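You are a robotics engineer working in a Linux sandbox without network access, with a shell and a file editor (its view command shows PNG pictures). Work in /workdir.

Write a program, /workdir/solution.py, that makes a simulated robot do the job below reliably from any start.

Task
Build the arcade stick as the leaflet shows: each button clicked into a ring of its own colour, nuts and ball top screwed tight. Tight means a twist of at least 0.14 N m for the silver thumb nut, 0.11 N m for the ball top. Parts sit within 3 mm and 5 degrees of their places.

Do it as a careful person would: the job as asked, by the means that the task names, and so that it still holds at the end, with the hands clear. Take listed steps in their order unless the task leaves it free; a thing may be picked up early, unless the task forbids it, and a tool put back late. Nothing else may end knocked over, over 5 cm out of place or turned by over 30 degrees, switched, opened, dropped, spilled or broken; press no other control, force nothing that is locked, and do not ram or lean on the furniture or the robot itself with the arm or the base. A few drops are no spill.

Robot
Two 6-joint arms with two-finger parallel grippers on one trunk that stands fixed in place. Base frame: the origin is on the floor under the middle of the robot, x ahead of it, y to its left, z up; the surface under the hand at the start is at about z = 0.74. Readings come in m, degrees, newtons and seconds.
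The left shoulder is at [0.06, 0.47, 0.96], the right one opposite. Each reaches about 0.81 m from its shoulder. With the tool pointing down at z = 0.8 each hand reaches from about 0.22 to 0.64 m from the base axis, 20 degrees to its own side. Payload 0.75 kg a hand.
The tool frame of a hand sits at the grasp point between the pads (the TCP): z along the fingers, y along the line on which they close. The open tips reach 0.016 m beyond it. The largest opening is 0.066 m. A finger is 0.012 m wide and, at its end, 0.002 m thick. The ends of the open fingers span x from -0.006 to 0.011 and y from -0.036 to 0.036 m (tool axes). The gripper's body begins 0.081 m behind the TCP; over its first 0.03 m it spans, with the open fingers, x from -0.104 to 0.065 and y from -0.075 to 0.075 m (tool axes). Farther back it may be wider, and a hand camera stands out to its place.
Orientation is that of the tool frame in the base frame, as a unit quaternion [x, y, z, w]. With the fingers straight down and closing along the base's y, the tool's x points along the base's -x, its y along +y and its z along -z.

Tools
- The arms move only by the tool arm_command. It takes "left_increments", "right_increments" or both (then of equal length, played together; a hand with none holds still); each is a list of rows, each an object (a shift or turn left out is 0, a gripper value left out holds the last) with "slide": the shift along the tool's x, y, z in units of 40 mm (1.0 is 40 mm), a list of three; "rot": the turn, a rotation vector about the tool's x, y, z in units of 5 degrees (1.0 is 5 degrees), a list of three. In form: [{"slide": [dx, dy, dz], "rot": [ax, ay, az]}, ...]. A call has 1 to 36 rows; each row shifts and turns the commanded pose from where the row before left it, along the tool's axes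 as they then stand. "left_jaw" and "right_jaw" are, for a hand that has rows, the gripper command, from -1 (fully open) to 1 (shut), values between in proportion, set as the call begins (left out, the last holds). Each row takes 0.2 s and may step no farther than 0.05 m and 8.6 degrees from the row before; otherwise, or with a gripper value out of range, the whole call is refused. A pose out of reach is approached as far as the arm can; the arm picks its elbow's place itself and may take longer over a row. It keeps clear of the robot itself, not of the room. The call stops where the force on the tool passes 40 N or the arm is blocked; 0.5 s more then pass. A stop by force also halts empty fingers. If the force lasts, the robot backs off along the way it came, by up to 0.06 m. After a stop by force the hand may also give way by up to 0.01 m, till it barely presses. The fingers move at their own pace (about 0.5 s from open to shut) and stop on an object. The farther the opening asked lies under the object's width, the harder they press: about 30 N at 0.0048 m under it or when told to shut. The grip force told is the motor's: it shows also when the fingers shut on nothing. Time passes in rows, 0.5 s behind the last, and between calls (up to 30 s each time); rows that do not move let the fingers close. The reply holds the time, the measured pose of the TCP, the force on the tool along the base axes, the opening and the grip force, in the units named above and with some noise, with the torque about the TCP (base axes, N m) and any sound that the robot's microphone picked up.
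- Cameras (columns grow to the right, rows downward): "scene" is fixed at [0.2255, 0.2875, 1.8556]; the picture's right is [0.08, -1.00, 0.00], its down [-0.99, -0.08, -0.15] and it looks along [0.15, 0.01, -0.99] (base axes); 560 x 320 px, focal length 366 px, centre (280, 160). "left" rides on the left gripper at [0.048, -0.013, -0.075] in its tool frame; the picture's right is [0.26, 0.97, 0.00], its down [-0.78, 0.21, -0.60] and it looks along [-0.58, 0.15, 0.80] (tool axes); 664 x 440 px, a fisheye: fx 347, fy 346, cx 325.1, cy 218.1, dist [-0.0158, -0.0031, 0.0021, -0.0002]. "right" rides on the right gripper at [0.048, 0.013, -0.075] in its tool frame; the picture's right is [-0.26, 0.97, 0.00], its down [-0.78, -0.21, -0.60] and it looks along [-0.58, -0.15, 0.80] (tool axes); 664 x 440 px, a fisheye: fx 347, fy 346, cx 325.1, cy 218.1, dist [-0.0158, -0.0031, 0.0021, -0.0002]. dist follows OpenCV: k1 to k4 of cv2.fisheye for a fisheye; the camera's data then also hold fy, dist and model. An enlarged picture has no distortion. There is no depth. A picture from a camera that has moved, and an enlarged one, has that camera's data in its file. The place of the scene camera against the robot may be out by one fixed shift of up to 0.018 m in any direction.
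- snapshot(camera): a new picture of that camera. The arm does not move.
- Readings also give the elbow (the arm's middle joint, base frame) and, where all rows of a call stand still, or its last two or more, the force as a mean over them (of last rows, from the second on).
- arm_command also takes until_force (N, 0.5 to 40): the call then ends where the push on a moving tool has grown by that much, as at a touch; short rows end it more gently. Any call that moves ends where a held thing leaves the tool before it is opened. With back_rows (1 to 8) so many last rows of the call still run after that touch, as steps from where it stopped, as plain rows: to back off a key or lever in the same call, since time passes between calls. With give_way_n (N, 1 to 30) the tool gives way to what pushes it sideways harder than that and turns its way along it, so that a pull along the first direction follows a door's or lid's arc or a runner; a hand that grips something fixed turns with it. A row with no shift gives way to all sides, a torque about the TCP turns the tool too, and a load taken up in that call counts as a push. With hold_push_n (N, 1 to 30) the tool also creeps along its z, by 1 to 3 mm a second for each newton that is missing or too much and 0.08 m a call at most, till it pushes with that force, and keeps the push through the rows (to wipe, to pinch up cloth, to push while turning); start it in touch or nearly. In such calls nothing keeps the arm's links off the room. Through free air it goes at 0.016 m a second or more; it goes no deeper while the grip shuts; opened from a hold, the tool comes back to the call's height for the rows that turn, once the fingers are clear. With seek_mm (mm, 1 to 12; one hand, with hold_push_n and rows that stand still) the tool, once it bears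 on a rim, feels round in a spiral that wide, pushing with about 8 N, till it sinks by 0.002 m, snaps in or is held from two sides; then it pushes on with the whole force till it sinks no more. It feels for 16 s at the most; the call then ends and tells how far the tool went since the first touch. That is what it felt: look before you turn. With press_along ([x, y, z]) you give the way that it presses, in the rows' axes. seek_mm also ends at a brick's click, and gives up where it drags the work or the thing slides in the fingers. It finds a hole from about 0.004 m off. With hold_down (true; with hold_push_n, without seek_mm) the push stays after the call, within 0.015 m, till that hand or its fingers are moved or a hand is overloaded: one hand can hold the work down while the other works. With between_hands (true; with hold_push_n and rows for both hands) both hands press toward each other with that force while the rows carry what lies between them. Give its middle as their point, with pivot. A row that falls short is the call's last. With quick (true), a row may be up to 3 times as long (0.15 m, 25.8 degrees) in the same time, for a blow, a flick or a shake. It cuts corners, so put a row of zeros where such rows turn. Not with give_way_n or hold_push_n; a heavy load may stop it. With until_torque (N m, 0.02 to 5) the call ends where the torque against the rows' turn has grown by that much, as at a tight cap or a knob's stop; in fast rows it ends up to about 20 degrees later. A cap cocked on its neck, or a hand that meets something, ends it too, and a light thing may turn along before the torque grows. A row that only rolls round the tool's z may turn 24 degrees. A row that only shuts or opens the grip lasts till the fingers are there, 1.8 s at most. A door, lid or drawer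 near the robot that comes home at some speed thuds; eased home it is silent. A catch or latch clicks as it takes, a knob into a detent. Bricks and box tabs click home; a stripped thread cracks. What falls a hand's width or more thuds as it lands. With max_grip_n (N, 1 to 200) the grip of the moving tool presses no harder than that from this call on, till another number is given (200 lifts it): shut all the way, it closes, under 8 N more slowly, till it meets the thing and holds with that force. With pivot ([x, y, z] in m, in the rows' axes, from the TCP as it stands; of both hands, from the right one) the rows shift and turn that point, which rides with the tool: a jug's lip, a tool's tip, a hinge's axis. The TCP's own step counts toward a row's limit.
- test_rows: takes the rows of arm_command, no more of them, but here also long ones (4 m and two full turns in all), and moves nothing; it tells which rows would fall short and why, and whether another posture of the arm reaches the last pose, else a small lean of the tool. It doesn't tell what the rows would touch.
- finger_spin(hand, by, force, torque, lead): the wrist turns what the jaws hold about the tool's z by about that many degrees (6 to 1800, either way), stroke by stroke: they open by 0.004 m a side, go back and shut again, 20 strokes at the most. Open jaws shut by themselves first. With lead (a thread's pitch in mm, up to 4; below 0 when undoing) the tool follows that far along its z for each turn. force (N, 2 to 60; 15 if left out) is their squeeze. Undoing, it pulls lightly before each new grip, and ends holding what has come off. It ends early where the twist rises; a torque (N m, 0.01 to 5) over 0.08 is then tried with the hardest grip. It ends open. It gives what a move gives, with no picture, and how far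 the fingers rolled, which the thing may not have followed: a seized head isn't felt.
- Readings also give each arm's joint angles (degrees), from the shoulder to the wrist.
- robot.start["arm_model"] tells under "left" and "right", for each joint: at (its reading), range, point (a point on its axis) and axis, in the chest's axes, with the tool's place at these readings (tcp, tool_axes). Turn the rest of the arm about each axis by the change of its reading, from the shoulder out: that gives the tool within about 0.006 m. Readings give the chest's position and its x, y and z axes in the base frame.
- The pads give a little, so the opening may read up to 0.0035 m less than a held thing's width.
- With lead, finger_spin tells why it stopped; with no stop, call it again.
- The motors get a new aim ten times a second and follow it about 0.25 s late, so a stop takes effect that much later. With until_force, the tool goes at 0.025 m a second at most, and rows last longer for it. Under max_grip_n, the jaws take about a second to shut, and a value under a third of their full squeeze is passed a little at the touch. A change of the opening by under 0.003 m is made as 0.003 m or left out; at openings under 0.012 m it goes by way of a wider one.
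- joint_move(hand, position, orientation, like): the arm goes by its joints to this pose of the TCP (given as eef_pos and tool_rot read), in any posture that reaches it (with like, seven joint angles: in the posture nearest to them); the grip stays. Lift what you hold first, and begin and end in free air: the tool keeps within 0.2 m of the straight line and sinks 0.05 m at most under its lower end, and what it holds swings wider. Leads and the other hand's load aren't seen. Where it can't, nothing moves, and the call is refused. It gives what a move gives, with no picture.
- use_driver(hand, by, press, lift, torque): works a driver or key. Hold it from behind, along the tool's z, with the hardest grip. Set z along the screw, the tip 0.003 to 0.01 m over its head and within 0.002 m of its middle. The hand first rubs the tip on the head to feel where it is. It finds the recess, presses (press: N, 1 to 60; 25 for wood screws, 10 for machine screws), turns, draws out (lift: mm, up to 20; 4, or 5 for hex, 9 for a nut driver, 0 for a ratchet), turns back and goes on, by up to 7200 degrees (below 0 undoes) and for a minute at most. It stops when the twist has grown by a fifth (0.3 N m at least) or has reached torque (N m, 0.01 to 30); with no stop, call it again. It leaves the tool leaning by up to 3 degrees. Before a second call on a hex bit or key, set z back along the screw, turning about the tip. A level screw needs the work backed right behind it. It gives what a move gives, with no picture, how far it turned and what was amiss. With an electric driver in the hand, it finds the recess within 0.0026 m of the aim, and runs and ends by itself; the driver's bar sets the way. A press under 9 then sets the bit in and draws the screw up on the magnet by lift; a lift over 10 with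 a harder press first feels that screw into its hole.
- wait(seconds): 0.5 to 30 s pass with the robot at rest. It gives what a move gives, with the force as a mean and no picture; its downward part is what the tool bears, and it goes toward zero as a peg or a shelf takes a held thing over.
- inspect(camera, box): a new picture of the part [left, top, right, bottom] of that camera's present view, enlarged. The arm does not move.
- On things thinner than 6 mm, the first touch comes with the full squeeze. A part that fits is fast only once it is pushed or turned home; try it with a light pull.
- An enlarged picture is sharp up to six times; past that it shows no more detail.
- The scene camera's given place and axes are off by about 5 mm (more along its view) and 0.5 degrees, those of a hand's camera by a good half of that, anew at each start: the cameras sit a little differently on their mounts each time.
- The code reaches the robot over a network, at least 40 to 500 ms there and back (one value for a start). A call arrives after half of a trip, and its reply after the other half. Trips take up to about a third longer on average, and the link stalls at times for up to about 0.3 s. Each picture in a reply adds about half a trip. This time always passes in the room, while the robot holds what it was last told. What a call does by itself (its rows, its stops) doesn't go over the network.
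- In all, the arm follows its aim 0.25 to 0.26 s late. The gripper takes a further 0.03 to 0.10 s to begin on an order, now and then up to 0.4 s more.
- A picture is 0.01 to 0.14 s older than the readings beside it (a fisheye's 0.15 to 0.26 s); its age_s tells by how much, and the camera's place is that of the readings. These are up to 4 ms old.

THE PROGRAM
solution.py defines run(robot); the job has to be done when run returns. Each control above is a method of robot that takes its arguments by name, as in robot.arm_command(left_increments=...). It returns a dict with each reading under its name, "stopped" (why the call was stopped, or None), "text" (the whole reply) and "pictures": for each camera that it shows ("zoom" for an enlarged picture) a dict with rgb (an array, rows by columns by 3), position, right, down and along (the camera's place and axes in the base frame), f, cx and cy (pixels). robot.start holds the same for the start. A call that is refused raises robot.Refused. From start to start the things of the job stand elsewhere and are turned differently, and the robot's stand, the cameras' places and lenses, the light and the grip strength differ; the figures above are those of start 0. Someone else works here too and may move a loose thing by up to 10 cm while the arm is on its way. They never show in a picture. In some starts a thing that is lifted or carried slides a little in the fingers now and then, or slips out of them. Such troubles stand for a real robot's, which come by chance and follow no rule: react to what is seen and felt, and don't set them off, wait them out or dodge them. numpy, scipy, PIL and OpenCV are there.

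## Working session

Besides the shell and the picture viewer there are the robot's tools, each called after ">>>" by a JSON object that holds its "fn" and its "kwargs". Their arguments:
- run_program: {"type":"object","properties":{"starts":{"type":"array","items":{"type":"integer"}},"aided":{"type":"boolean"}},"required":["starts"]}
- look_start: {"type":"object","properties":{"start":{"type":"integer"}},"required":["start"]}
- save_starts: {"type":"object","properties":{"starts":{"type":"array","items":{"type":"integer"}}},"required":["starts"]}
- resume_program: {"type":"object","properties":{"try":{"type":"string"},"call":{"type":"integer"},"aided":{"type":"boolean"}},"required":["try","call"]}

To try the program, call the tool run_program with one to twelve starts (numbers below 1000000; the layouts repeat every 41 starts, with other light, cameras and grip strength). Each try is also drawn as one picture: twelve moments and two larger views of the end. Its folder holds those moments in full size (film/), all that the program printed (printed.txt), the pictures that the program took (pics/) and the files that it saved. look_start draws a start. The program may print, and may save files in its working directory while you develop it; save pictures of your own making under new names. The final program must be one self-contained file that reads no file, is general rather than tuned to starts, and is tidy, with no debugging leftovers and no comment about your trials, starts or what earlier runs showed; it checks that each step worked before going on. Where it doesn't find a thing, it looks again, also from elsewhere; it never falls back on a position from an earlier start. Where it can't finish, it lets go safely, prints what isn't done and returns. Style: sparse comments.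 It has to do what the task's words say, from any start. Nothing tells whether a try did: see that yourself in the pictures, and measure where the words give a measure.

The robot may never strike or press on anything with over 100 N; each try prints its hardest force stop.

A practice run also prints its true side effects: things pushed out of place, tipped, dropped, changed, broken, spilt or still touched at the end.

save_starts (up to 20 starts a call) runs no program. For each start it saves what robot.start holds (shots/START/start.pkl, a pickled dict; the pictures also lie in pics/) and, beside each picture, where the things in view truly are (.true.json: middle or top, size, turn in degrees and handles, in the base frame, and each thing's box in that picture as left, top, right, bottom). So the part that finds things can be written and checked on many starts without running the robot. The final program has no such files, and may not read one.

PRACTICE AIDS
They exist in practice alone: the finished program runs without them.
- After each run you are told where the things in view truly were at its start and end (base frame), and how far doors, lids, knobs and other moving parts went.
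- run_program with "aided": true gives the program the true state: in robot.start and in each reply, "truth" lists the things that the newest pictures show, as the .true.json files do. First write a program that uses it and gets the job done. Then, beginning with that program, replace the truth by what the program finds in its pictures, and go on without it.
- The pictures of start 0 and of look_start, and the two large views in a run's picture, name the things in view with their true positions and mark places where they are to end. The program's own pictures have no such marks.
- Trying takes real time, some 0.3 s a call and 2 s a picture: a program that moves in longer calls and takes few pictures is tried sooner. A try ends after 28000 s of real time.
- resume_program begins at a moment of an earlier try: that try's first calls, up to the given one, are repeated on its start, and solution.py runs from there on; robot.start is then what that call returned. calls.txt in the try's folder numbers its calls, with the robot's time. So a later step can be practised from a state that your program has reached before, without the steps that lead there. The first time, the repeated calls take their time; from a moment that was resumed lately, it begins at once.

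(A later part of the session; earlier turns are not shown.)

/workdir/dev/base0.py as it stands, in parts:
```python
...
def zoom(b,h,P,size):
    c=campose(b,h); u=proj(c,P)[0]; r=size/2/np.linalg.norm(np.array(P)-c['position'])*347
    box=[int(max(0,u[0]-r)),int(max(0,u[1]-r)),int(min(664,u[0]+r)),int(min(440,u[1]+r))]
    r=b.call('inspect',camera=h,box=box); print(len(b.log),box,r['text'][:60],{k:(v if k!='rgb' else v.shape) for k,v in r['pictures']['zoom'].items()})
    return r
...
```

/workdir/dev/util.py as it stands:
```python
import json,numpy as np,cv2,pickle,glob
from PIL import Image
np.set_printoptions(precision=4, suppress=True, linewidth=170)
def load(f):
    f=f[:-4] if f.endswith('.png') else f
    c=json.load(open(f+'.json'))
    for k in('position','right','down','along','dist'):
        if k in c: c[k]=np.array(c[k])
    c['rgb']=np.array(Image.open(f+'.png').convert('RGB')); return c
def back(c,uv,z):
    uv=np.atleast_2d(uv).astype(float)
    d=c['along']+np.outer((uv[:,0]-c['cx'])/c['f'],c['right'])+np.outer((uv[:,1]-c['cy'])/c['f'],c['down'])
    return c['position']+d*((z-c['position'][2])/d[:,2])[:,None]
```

View /workdir/pics/v.png

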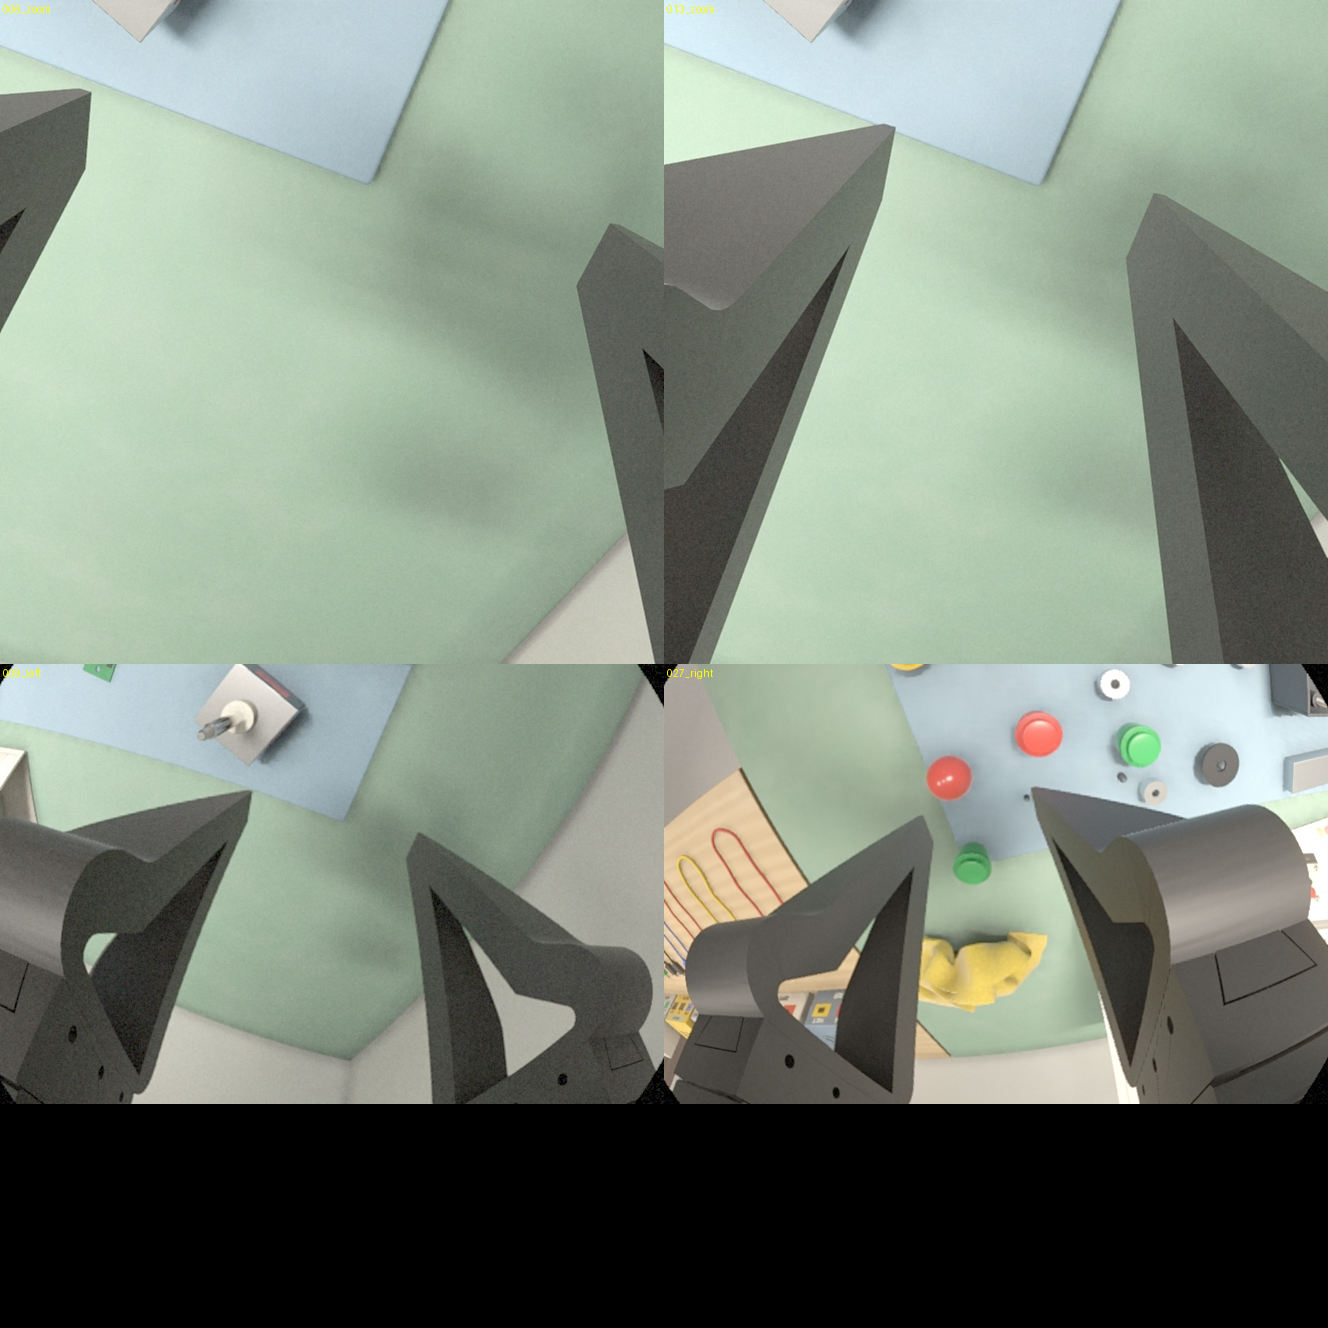

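```bash
mkdir -p /workdir/src; cd /workdir; cat > src/a_geom.py <<'EOF'
"""Builds the arcade stick with two soft arms, guided by model fits in the cameras' pictures."""
import itertools

import cv2
import numpy as np
from scipy.spatial import ConvexHull
from scipy.spatial.transform import Rotation

MM = 1e-3
DEG = np.pi / 180
UP = np.array([0.0, 0.0, 1.0])
DOWN = np.diag([-1.0, 1.0, -1.0])
HANDS = ("left", "right")


# ---------------------------------------------------------------- geometry

def unit(v):
    v = np.asarray(v, float)
    return v / np.maximum(np.linalg.norm(v, axis=-1, keepdims=True), 1e-12)


def norm(v):
    return float(np.linalg.norm(v))


def rot(vector):
    return cv2.Rodrigues(np.asarray(vector, float))[0]


def rotvec(R):
    return Rotation.from_matrix(R[:3, :3]).as_rotvec()


def rot_y(a):
    c, s = np.cos(a), np.sin(a)
    return np.array([[c, 0, s], [0, 1, 0], [-s, 0, c]])


def rot_z(a):
    c, s = np.cos(a), np.sin(a)
    return np.array([[c, -s, 0], [s, c, 0], [0, 0, 1]])


def wrap(a, period=2 * np.pi):
    return (a + period / 2) % period - period / 2


def frame(p=(0, 0, 0), R=None):
    T = np.eye(4)
    T[:3, 3] = p
    if R is not None:
        T[:3, :3] = R
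    return T


def inv(T):
    return frame(-T[:3, :3].T @ T[:3, 3], T[:3, :3].T)


def apply(T, P):
    return np.asarray(P, float) @ T[:3, :3].T + T[:3, 3]


def nudged(T, step):
    """T shifted by step[:3] and turned about its own origin by step[3:], in outer axes."""
    return frame(T[:3, 3] + step[:3], rot(step[3:]) @ T[:3, :3])


def gap(T, T0):
    """The step that nudges T0 onto T."""
    return np.r_[T[:3, 3] - T0[:3, 3], rotvec(T[:3, :3] @ T0[:3, :3].T)]


def lifted(T, height):
    return frame(T[:3, 3] + height * UP, T[:3, :3])


def yaw_of(T):
    return np.arctan2(T[1, 0] - T[0, 1], T[0, 0] + T[1, 1])


def tilt_of(T):
    return np.arccos(np.clip(T[2, 2], -1, 1))


def swing(a, b):
    """The shortest rotation that takes direction a to direction b."""
    axis = np.cross(a, b)
    if norm(axis) < 1e-9:
        axis = np.cross(a, [0.36, 0.48, 0.8])
    return rot(unit(axis) * np.arctan2(norm(np.cross(a, b)), np.dot(a, b)))


def skew(v):
    return np.array([[0, -v[2], v[1]], [v[2], 0, -v[0]], [-v[1], v[0], 0]])


def spread(*sigmas):
    return np.diag(np.square(sigmas))


def ring(count):
    a = np.arange(count) * 2 * np.pi / count
    return np.c_[np.cos(a), np.sin(a), np.zeros(count)]
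EOF
cat > dev/finger.py <<'EOF'
import sys; sys.path[:0]=['/workdir/dev','/workdir/src']
from util import *; from a_geom import *
from scipy.optimize import least_squares
# silhouettes of the fingers against the bright table -> polyline model
data=[]
for run in ['007_start3','007_start9']:
    L=pickle.load(open(f'runs/{run}/log.pkl','rb')); Z=sorted(glob.glob(f'runs/{run}/pics/*zoom.png')); zi=0
    for i,(n,k,r,p) in enumerate(L):
        if n=='arm_command': last=r
        if n=='inspect':
            h=k['camera']; c=load(Z[zi]); zi+=1
            w=last[h+'_gripper_width']
            if w<0.01: continue
            Tt=frame(last[h+'_eef_pos'],Rotation.from_quat(last[h+'_tool_rot']).as_matrix())
            Tc=frame(c['position'],Rotation.from_matrix(np.c_[c['right'],c['down'],c['along']]).as_matrix())
            data.append((run+h,h,w,c,inv(Tt)@Tc))
keys=sorted(set(d[0] for d in data))
def proj(c,M,P):
    q=apply(inv(M),P); return np.c_[c['cx']+c['f']*q[:,0]/q[:,2],c['cy']+c['f']*q[:,1]/q[:,2]]
pts=[]
for key,h,w,c,M in data:
    g=cv2.GaussianBlur(c['rgb'].astype('f4').max(2),(0,0),1)
    t,m=cv2.threshold(g.astype('u1'),0,255,cv2.THRESH_BINARY_INV+cv2.THRESH_OTSU)
    m=(g<min(t,0.6*np.median(g[g>t])+8)).astype('u1')
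    cs=sorted(cv2.findContours(m,cv2.RETR_EXTERNAL,cv2.CHAIN_APPROX_NONE)[0],key=cv2.contourArea)[-2:]
    cs=sorted(cs,key=lambda k:k[:,0,0].mean())
    for s,k in zip((-1,1),cs):
        ap=cv2.approxPolyDP(k,1.6,True)[:,0]
        print(key,w,s,[tuple(map(int,a)) for a in ap])
EOF
python3 dev/finger.py
```

```text
007_start3left 0.0661 -1 [(198, 0), (135, 0), (156, 13), (158, 18), (118, 104), (116, 102), (116, 85), (105, 82), (86, 84), (76, 82), (78, 65), (70, 42), (64, 33), (66, 53), (70, 56), (73, 65), (67, 78), (60, 85), (17, 90), (15, 87), (19, 82), (18, 80), (9, 89), (5, 90), (4, 88), (19, 75), (19, 72), (17, 72), (0, 86), (0, 384), (110, 163), (114, 140), (119, 139), (131, 144), (144, 143), (156, 129), (168, 121), (184, 97), (214, 31), (211, 21), (206, 16)]
007_start3left 0.0661 1 [(663, 0), (658, 0), (655, 5), (649, 8), (653, 11), (646, 19), (643, 31), (639, 33), (639, 36), (629, 38), (631, 41), (626, 49), (616, 45), (619, 49), (613, 52), (615, 57), (607, 62), (597, 77), (594, 73), (595, 75), (589, 80), (595, 79), (597, 82), (589, 87), (592, 92), (587, 93), (589, 96), (586, 99), (587, 103), (583, 102), (579, 107), (574, 107), (573, 104), (569, 103), (571, 107), (578, 110), (577, 112), (583, 114), (585, 121), (577, 126), (574, 123), (570, 124), (569, 128), (572, 128), (574, 132), (568, 135), (570, 137), (566, 144), (560, 147), (561, 151), (558, 153), (555, 147), (556, 152), (552, 152), (550, 157), (547, 155), (541, 160), (541, 163), (537, 160), (534, 173), (529, 170), (527, 171), (528, 176), (523, 175), (520, 177), (517, 174), (518, 177), (515, 181), (513, 178), (506, 179), (508, 183), (505, 190), (493, 194), (487, 188), (489, 192), (484, 193), (484, 195), (492, 194), (493, 196), (488, 200), (479, 199), (479, 202), (489, 202), (484, 206), (486, 207), (493, 204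), (497, 207), (496, 214), (499, 222), (486, 234), (487, 243), (482, 246), (485, 250), (481, 252), (481, 259), (485, 263), (472, 276), (475, 280), (471, 288), (473, 296), (471, 301), (474, 306), (472, 313), (481, 321), (480, 326), (484, 326), (483, 328), (489, 333), (491, 340), (498, 343), (501, 355), (498, 360), (500, 368), (498, 373), (495, 371), (493, 374), (494, 381), (490, 387), (486, 386), (488, 394), (483, 398), (489, 400), (484, 401), (480, 408), (477, 405), (475, 410), (471, 407), (476, 412), (471, 419), (458, 426), (456, 437), (446, 440), (447, 448), (444, 451), (442, 448), (443, 453), (430, 473), (427, 486), (435, 499), (435, 507), (441, 509), (445, 515), (448, 513), (447, 519), (454, 519), (458, 526), (464, 529), (463, 534), (460, 535), (463, 542), (456, 552), (457, 557), (450, 576), (445, 581), (445, 589), (440, 594), (441, 600), (436, 616), (432, 623), (428, 622), (426, 624), (424, 635), (419, 639), (419, 643), (414, 649), (415, 656), (410, 660), (411, 662), (428, 662), (657, 73), (663, 64)]
007_start3left 0.05 -1 [(200, 0), (139, 0), (158, 12), (161, 17), (125, 96), (118, 106), (0, 121), (0, 590), (173, 181), (186, 103), (182, 99), (190, 86), (214, 31), (213, 24)]
007_start3left 0.05 1 [(663, 6), (661, 8), (661, 18), (656, 22), (656, 28), (647, 34), (653, 30), (656, 33), (652, 38), (646, 38), (643, 41), (648, 42), (650, 45), (648, 47), (646, 44), (641, 46), (641, 51), (635, 59), (626, 63), (614, 79), (614, 86), (609, 84), (607, 87), (601, 88), (596, 109), (600, 119), (595, 120), (596, 124), (594, 126), (591, 124), (589, 126), (591, 128), (593, 125), (598, 129), (592, 138), (593, 142), (587, 144), (585, 148), (577, 146), (576, 150), (581, 154), (579, 156), (575, 153), (566, 158), (564, 163), (558, 163), (557, 166), (539, 171), (531, 179), (525, 181), (527,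 183), (523, 190), (526, 191), (523, 194), (519, 194), (515, 199), (516, 192), (513, 191), (514, 194), (511, 198), (505, 200), (504, 206), (508, 206), (506, 209), (515, 211), (513, 217), (520, 221), (520, 225), (527, 225), (528, 227), (524, 231), (519, 228), (519, 233), (516, 234), (512, 231), (510, 224), (507, 224), (511, 228), (510, 236), (505, 238), (501, 232), (502, 236), (496, 241), (494, 247), (502, 248), (496, 256), (499, 261), (508, 265), (504, 269), (499, 266), (484, 276), (491, 279), (490, 282), (485, 283), (491, 294), (491, 299), (487, 301), (489, 304), (492, 301), (498, 305), (497, 307), (492, 305), (496, 308), (493, 312), (495, 314), (492, 316), (498, 324), (498, 328), (511, 330), (508, 337), (514, 344), (512, 355), (515, 358), (512, 362), (510, 359), (512, 372), (506, 373), (506, 378), (502, 381), (501, 385), (504, 388), (501, 391), (505, 390), (506, 392), (501, 399), (498, 398), (500, 400), (498, 404), (495, 401), (495, 405), (499, 410), (493, 409), (490, 418), (484, 417), (484, 425), (480, 427), (472, 426), (471, 436), (473, 438), (471, 440), (467, 438), (463, 445), (460, 443), (457, 446), (456, 452), (453, 451), (451, 455), (451, 461), (439, 471), (443, 477), (441, 479), (437, 477), (440, 482), (438, 488), (441, 496), (450, 504), (454, 503), (456, 509), (466, 513), (467, 522), (472, 528), (440, 617), (431, 633), (422, 658), (419, 660), (422, 663), (431, 663), (471, 554), (555, 345), (561, 364), (615, 663), (663, 663), (663, 246), (627, 228), (605, 214), (657, 78), (663, 69)]
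007_start3left 0.0329 -1 [(198, 0), (140, 0), (158, 11), (161, 17), (112, 123), (111, 131), (122, 138), (121, 140), (0, 165), (0, 663), (77, 663), (241, 192), (255, 121), (241, 118), (164, 133), (151, 132), (168, 116), (191, 74), (209, 33), (209, 22)]
007_start3left 0.0329 1 [(663, 29), (651, 59), (640, 80), (636, 83), (635, 92), (630, 94), (632, 97), (628, 100), (628, 105), (625, 108), (627, 114), (624, 115), (623, 124), (617, 126), (617, 131), (614, 131), (612, 137), (604, 143), (603, 149), (597, 152), (596, 155), (593, 152), (593, 159), (580, 168), (580, 171), (584, 170), (586, 177), (579, 175), (575, 178), (579, 180), (580, 185), (577, 190), (570, 195), (562, 190), (565, 197), (562, 198), (564, 203), (558, 206), (522, 187), (511, 186), (484, 247), (483, 258), (506, 434), (499, 437), (500, 444), (496, 444), (497, 446), (492, 450), (482, 467), (473, 470), (468, 468), (468, 472), (463, 477), (463, 491), (468, 491), (479, 509), (473, 532), (436, 626), (424, 663), (430, 663), (477, 536), (496, 495), (509, 460), (512, 464), (539, 663), (663, 663), (663, 493), (629, 428), (630, 425), (663, 464), (663, 268), (599, 232), (599, 227), (659, 72), (663, 68)]
007_start3left 0.0169 -1 [(319, 137), (308, 134), (0, 220), (0, 663), (173, 663), (320, 140)]
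007_start3left 0.0169 1 [(663, 30), (659, 35), (644, 73), (638, 77), (637, 85), (633, 88), (634, 91), (626, 94), (625, 98), (629, 97), (630, 99), (624, 106), (622, 105), (622, 111), (625, 113), (620, 125), (615, 124), (617, 127), (611, 134), (607, 135), (609, 137), (605, 140), (606, 143), (601, 143), (600, 151), (597, 153), (591, 151), (588, 155), (584, 150), (579, 150), (569, 160), (572, 162), (570, 166), (565, 165), (567, 161), (563, 164), (564, 171), (560, 172), (554, 169), (566, 179), (560, 186), (554, 186), (552, 183), (555, 180), (553, 177), (550, 182), (553, 187), (560, 190), (560, 193), (556, 193), (555, 197), (548, 196), (546, 200), (543, 199), (545, 205), (549, 207), (545, 212), (538, 210), (540, 208), (538, 204), (541, 202), (535, 200), (539, 217), (467, 175), (452, 171), (426, 237), (440, 393), (454, 583), (423, 663), (431, 663), (434, 649), (455, 597), (459, 610), (463, 663), (663, 663), (663, 633), (589, 476), (590, 473), (595, 478), (658, 571), (663, 574), (663, 294), (592, 251), (593, 243), (659, 72), (663, 68)]
007_start3right 0.0661 -1 [(63, 208), (53, 210), (0, 238), (0, 663), (16, 663), (31, 592), (64, 584), (75, 584), (83, 589), (92, 590), (128, 579), (143, 577), (155, 582), (177, 604), (186, 608), (191, 601), (191, 594), (180, 587), (158, 565), (148, 560), (145, 553), (152, 549), (162, 548), (219, 550), (175, 542), (143, 539), (124, 533), (110, 534), (103, 538), (91, 538), (71, 545), (53, 546), (43, 550), (41, 548), (81, 339), (92, 295), (95, 292), (110, 294), (129, 304), (153, 329), (158, 338), (159, 350), (164, 353), (176, 340), (210, 326), (230, 308), (214, 285), (211, 257), (200, 258), (190, 254), (146, 256), (136, 251), (126, 251), (105, 258), (102, 265), (97, 269)]
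007_start3right 0.0661 1 [(577, 78), (574, 85), (560, 88), (542, 99), (525, 120), (520, 142), (521, 161), (529, 176), (550, 192), (568, 198), (589, 198), (600, 194), (605, 197), (663, 306), (663, 79), (586, 75)]
007_start3right 0.0329 -1 [(182, 179), (165, 184), (0, 280), (0, 512), (54, 442), (59, 439), (20, 522), (0, 558), (0, 663), (164, 663), (164, 644), (170, 600), (173, 597), (186, 606), (192, 598), (192, 595), (173, 579), (173, 569), (175, 567), (183, 573), (188, 570), (175, 559), (176, 548), (198, 547), (177, 542), (198, 340), (201, 327), (213, 319), (223, 309), (226, 302), (220, 296), (214, 284), (211, 271), (212, 265), (209, 259), (210, 242)]
007_start3right 0.0329 1 [(441, 112), (438, 115), (451, 185), (533, 399), (543, 432), (497, 449), (370, 489), (354, 496), (351, 500), (546, 436), (619, 624), (623, 644), (628, 649), (633, 663), (663, 663), (663, 144), (651, 142), (648, 139), (649, 122), (641, 102), (625, 88), (607, 82), (586, 82), (561, 87), (543, 98), (523, 121), (452, 110)]
007_start9left 0.0659 -1 [(90, 92), (72, 89), (0, 95), (0, 330), (84, 169)]
007_start9left 0.0659 1 [(644, 156), (639, 166), (637, 163), (631, 166), (629, 162), (624, 170), (619, 168), (622, 173), (615, 176), (613, 182), (609, 185), (609, 191), (605, 194), (601, 193), (603, 198), (597, 208), (594, 208), (593, 205), (588, 206), (585, 213), (580, 213), (580, 217), (575, 215), (576, 212), (584, 206), (582, 208), (575, 207), (573, 212), (569, 209), (570, 214), (566, 217), (565, 214), (561, 216), (559, 213), (558, 216), (551, 216), (540, 209), (536, 213), (533, 210), (526, 213), (522, 208), (517, 212), (516, 209), (509, 210), (509, 204), (502, 208), (500, 206), (502, 200), (495, 200), (494, 194), (490, 191), (481, 194), (479, 187), (475, 188), (473, 184), (466, 181), (467, 176), (460, 180),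 (459, 176), (456, 176), (459, 170), (450, 170), (454, 173), (453, 176), (447, 173), (443, 175), (435, 175), (434, 173), (429, 181), (424, 181), (427, 185), (421, 187), (414, 194), (416, 197), (412, 201), (412, 212), (419, 218), (417, 221), (414, 217), (413, 226), (415, 228), (413, 230), (410, 228), (410, 235), (407, 238), (409, 243), (404, 242), (403, 244), (407, 248), (401, 248), (407, 258), (408, 255), (411, 257), (409, 262), (415, 271), (411, 272), (411, 278), (414, 276), (420, 277), (416, 282), (412, 282), (411, 293), (414, 296), (416, 293), (419, 296), (417, 299), (421, 305), (424, 304), (426, 309), (430, 308), (433, 311), (433, 317), (437, 318), (440, 314), (440, 320), (452, 329), (458, 325), (458, 329), (463, 334), (461, 337), (463, 336), (465, 339), (472, 341), (471, 345), (473, 347), (471, 349), (478, 350), (481, 358), (482, 355), (492, 365), (494, 363), (501, 371), (504, 371), (507, 380), (514, 380), (513, 385), (517, 384), (519, 387), (522, 383), (526, 393), (530, 395), (535, 393), (541, 399), (543, 399), (543, 395), (546, 395), (551, 405), (553, 403), (555, 407), (562, 406), (575, 414), (575, 411), (579, 411), (580, 408), (583, 410), (582, 414), (587, 407), (592, 412), (595, 408), (600, 409), (599, 413), (602, 415), (624, 518), (625, 528), (607, 544), (606, 548), (601, 549), (599, 555), (598, 552), (596, 555), (592, 554), (591, 558), (593, 560), (587, 561), (586, 568), (580, 565), (581, 571), (575, 571), (575, 574), (571, 575), (571, 582), (569, 584), (565, 583), (566, 587), (560, 586), (556, 589), (555, 596), (550, 596), (549, 602), (544, 604), (545, 608), (538, 615), (530, 615), (532, 618), (527, 622), (525, 630), (521, 631), (516, 638), (512, 636), (510, 646), (500, 653), (497, 658), (489, 660), (486, 657), (485, 661), (487, 663), (489, 661), (492, 663),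 (510, 663), (510, 660), (625, 539), (629, 541), (654, 661), (655, 663), (663, 663), (663, 196), (660, 193), (663, 190), (663, 181), (657, 175), (656, 167), (650, 164), (652, 161)]
007_start9left 0.0499 -1 [(158, 109), (147, 106), (0, 125), (0, 518), (149, 185)]
007_start9left 0.0499 1 [(625, 175), (622, 176), (620, 181), (615, 178), (618, 175), (615, 178), (609, 178), (606, 189), (595, 197), (597, 203), (595, 205), (591, 203), (589, 206), (594, 210), (588, 211), (590, 216), (584, 220), (556, 208), (552, 208), (542, 221), (540, 219), (537, 221), (529, 220), (526, 216), (516, 219), (517, 211), (513, 213), (509, 208), (502, 206), (506, 201), (495, 204), (493, 201), (486, 199), (477, 186), (474, 190), (472, 188), (473, 184), (461, 190), (460, 187), (466, 181), (470, 181), (469, 179), (467, 181), (463, 180), (462, 185), (459, 179), (460, 184), (455, 186), (457, 190), (450, 196), (449, 200), (447, 196), (443, 197), (444, 205), (437, 209), (443, 217), (441, 228), (445, 227), (448, 238), (445, 242), (442, 242), (444, 250), (442, 253), (432, 255), (428, 259), (431, 257), (433, 259), (427, 265), (436, 270), (432, 275), (436, 274), (438, 277), (437, 272), (440, 270), (444, 278), (457, 279), (459, 284), (457, 286), (463, 284), (468, 287), (466, 290), (473, 294), (460, 296), (459, 299), (456, 298), (458, 292), (452, 296), (445, 295), (441, 297), (436, 295), (428, 297), (436, 301), (435, 306), (439, 308), (439, 311), (442, 310), (442, 306), (445, 304), (446, 309), (454, 315), (450, 317), (458, 324), (458, 327), (481, 334), (480, 340), (487, 341), (483, 346), (487, 344), (494, 345), (496, 347), (494, 350), (489, 349), (487, 352), (485, 349), (485, 353), (491, 354), (494, 361), (498, 359), (500, 365), (507, 364), (513, 380), (526, 378), (527, 382), (532, 385), (531, 388), (535, 387), (537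, 389), (535, 393), (540, 394), (561, 513), (572, 595), (545, 623), (540, 625), (541, 627), (519, 648), (508, 663), (517, 663), (572, 602), (577, 610), (585, 663), (663, 663), (663, 242), (656, 241), (658, 239), (657, 234), (653, 237), (650, 236), (650, 226), (639, 224), (639, 221), (644, 218), (639, 218), (635, 214), (636, 212), (633, 211), (634, 206), (637, 208), (634, 203), (637, 200), (630, 188), (633, 187), (634, 189), (635, 187), (632, 184), (623, 183), (624, 180), (627, 180), (624, 177)]
007_start9left 0.033 -1 [(229, 127), (210, 125), (0, 165), (0, 663), (45, 663), (215, 205), (230, 133)]
007_start9left 0.033 1 [(465, 199), (464, 201), (467, 203), (465, 205), (461, 204), (463, 208), (461, 210), (457, 209), (449, 214), (448, 227), (457, 232), (443, 235), (443, 240), (452, 244), (445, 248), (449, 256), (443, 254), (442, 260), (437, 258), (435, 262), (430, 262), (433, 264), (440, 263), (441, 265), (438, 266), (442, 266), (449, 274), (453, 271), (458, 279), (462, 279), (464, 287), (466, 320), (478, 397), (507, 663), (663, 663), (663, 557), (647, 524), (648, 519), (654, 513), (663, 519), (663, 250), (660, 246), (655, 249), (649, 248), (647, 244), (643, 246), (638, 240), (633, 244), (624, 237), (620, 238), (616, 234), (617, 231), (609, 226), (613, 226), (614, 223), (605, 220), (611, 214), (609, 213), (603, 217), (601, 214), (597, 215), (596, 208), (591, 204), (589, 207), (593, 207), (597, 215), (595, 219), (592, 218), (592, 212), (584, 205), (579, 207), (579, 209), (581, 207), (585, 208), (584, 215), (581, 215), (581, 211), (577, 214), (574, 207), (583, 201), (581, 193), (586, 193), (580, 190), (578, 193), (574, 191), (573, 194), (568, 196), (571, 199), (570, 202), (565, 200), (565, 193), (562, 195), (566, 202), (564, 210), (560, 209), (555, 214), (552, 213), (546, 216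), (544, 214), (546, 211), (550, 211), (550, 208), (546, 210), (542, 207), (543, 214), (539, 216), (533, 209), (528, 210), (528, 205), (524, 207), (502, 194), (502, 190), (500, 193), (488, 192), (483, 196), (478, 195), (470, 201)]
007_start9left 0.016 -1 [(298, 144), (287, 142), (0, 220), (0, 513), (5, 512), (28, 521), (40, 522), (43, 527), (46, 525), (52, 529), (56, 535), (58, 529), (60, 531), (65, 530), (65, 535), (71, 533), (85, 537), (83, 543), (90, 544), (91, 548), (84, 549), (82, 552), (87, 555), (91, 548), (99, 552), (93, 561), (85, 560), (90, 563), (89, 566), (78, 567), (77, 571), (71, 575), (66, 568), (64, 571), (60, 568), (58, 576), (50, 575), (45, 579), (43, 575), (38, 577), (37, 575), (32, 579), (26, 577), (9, 579), (8, 576), (0, 575), (0, 663), (148, 663), (282, 218), (298, 155)]
007_start9left 0.016 1 [(425, 177), (402, 237), (400, 251), (427, 663), (636, 663), (599, 573), (604, 576), (613, 589), (663, 608), (663, 242), (658, 244), (651, 242), (649, 238), (652, 238), (652, 235), (649, 238), (646, 237), (644, 232), (635, 231), (632, 227), (621, 232), (619, 228), (617, 229), (612, 225), (616, 221), (611, 219), (613, 217), (623, 221), (622, 217), (613, 215), (614, 211), (618, 209), (618, 207), (612, 209), (614, 203), (606, 200), (605, 205), (601, 206), (598, 202), (604, 199), (600, 197), (599, 192), (596, 191), (590, 194), (588, 190), (590, 187), (585, 186), (579, 178), (572, 179), (569, 175), (564, 178), (561, 173), (557, 175), (550, 167), (541, 169), (533, 168), (533, 164), (530, 166), (522, 162), (507, 171), (506, 177), (500, 183), (501, 186), (490, 198), (487, 196), (484, 199), (488, 198), (489, 200), (484, 202), (483, 205), (476, 203), (437, 179)]
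007_start9right 0.0659 -1 [(59, 198), (47, 200), (0, 225), (0, 663), (104, 663), (100, 655), (103, 648), (95, 639), (94, 632), (83, 624), (81, 617), (69, 610), (55, 595), (37, 584), (27, 584), (25, 582), (34, 534), (37, 529), (78, 578), (79, 574), (76, 563), (39, 519), (92, 259)]
007_start9right 0.0659 1 [(74, 156), (80, 163), (81, 160), (85, 160), (86, 167), (90, 168), (101, 182), (102, 190), (108, 196), (109, 203), (114, 207), (114, 211), (117, 211), (118, 218), (116, 221), (124, 231), (122, 236), (127, 242), (128, 250), (126, 252), (129, 253), (130, 265), (135, 267), (146, 279), (161, 280), (163, 282), (165, 280), (193, 284), (197, 291), (205, 295), (207, 292), (220, 293), (223, 297), (251, 293), (255, 306), (261, 313), (260, 299), (262, 290), (278, 280), (300, 278), (311, 282), (323, 292), (325, 297), (330, 298), (330, 308), (335, 295), (334, 281), (338, 280), (343, 283), (351, 278), (368, 273), (359, 273), (357, 264), (362, 243), (370, 230), (369, 226), (356, 218), (339, 212), (333, 204), (335, 199), (333, 193), (320, 185), (323, 182), (321, 178), (325, 176), (325, 174), (321, 175), (320, 173), (322, 170), (327, 170), (326, 167), (333, 158), (336, 149), (335, 143), (323, 136), (319, 137), (315, 133), (301, 132), (298, 130), (299, 127), (291, 124), (278, 131), (272, 126), (265, 131), (254, 134), (254, 141), (250, 145), (240, 147), (231, 156), (217, 130), (198, 117), (202, 127), (199, 132), (196, 132), (197, 137), (192, 142), (187, 138), (179, 138), (171, 144), (165, 140), (160, 144), (149, 143), (146, 136), (143, 138), (132, 130), (121, 130), (117, 135), (116, 133), (115, 137), (105, 137), (100, 141), (98, 140), (97, 143), (93, 143), (82, 155), (82, 158), (80, 155)]
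007_start9right 0.033 -1 [(202, 124), (204, 129), (199, 143), (199, 155), (193, 160), (194, 164), (186, 169), (187, 172), (184, 176), (178, 168), (164, 170), (0, 264), (0, 487), (15, 504), (15, 508), (0, 536), (0, 663), (155, 663), (177, 462), (181, 455), (192, 459), (223, 461), (234, 466), (242, 474), (249, 491), (250, 506), (243, 512), (243, 517), (247, 517), (254, 508), (264, 485), (269, 480), (308, 469), (355, 470), (363, 469), (369, 465), (382, 464), (393, 468), (415, 491), (430, 496), (425, 489), (412, 482), (392, 463), (377, 453), (377, 445), (380, 442), (407, 441), (379, 437), (347, 424), (323, 423), (319, 427), (312, 427), (308, 430), (300, 429), (273, 434), (265, 441), (250, 446), (208, 445), (181, 440), (191, 343), (204, 248), (204, 223), (207, 224), (208, 228), (212, 225), (215, 229), (214, 233), (226, 245), (230, 244), (232, 246), (229, 248), (230, 252), (234, 252), (240, 258), (244, 274), (249, 278), (271, 263), (283, 260), (301, 260), (317, 266), (335, 279), (343, 279), (348, 277), (344, 277), (343, 273), (351, 253), (350, 240), (340, 227), (327, 226), (315, 221), (300, 223), (296, 218), (288, 217), (283, 220), (265, 223), (261, 237), (250, 216), (215, 132)]
007_start9right 0.033 1 [(432, 103), (431, 107), (444, 176), (525, 388), (567, 508), (568, 524), (572, 528), (572, 536), (577, 544), (574, 548), (577, 552), (574, 555), (573, 569), (582, 594), (577, 598), (582, 604), (581, 609), (591, 623), (596, 623), (597, 626), (601, 623), (604, 624), (600, 619), (603, 615), (600, 602), (602, 597), (607, 605), (628, 663), (663, 663), (663, 131), (443, 100)]
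```

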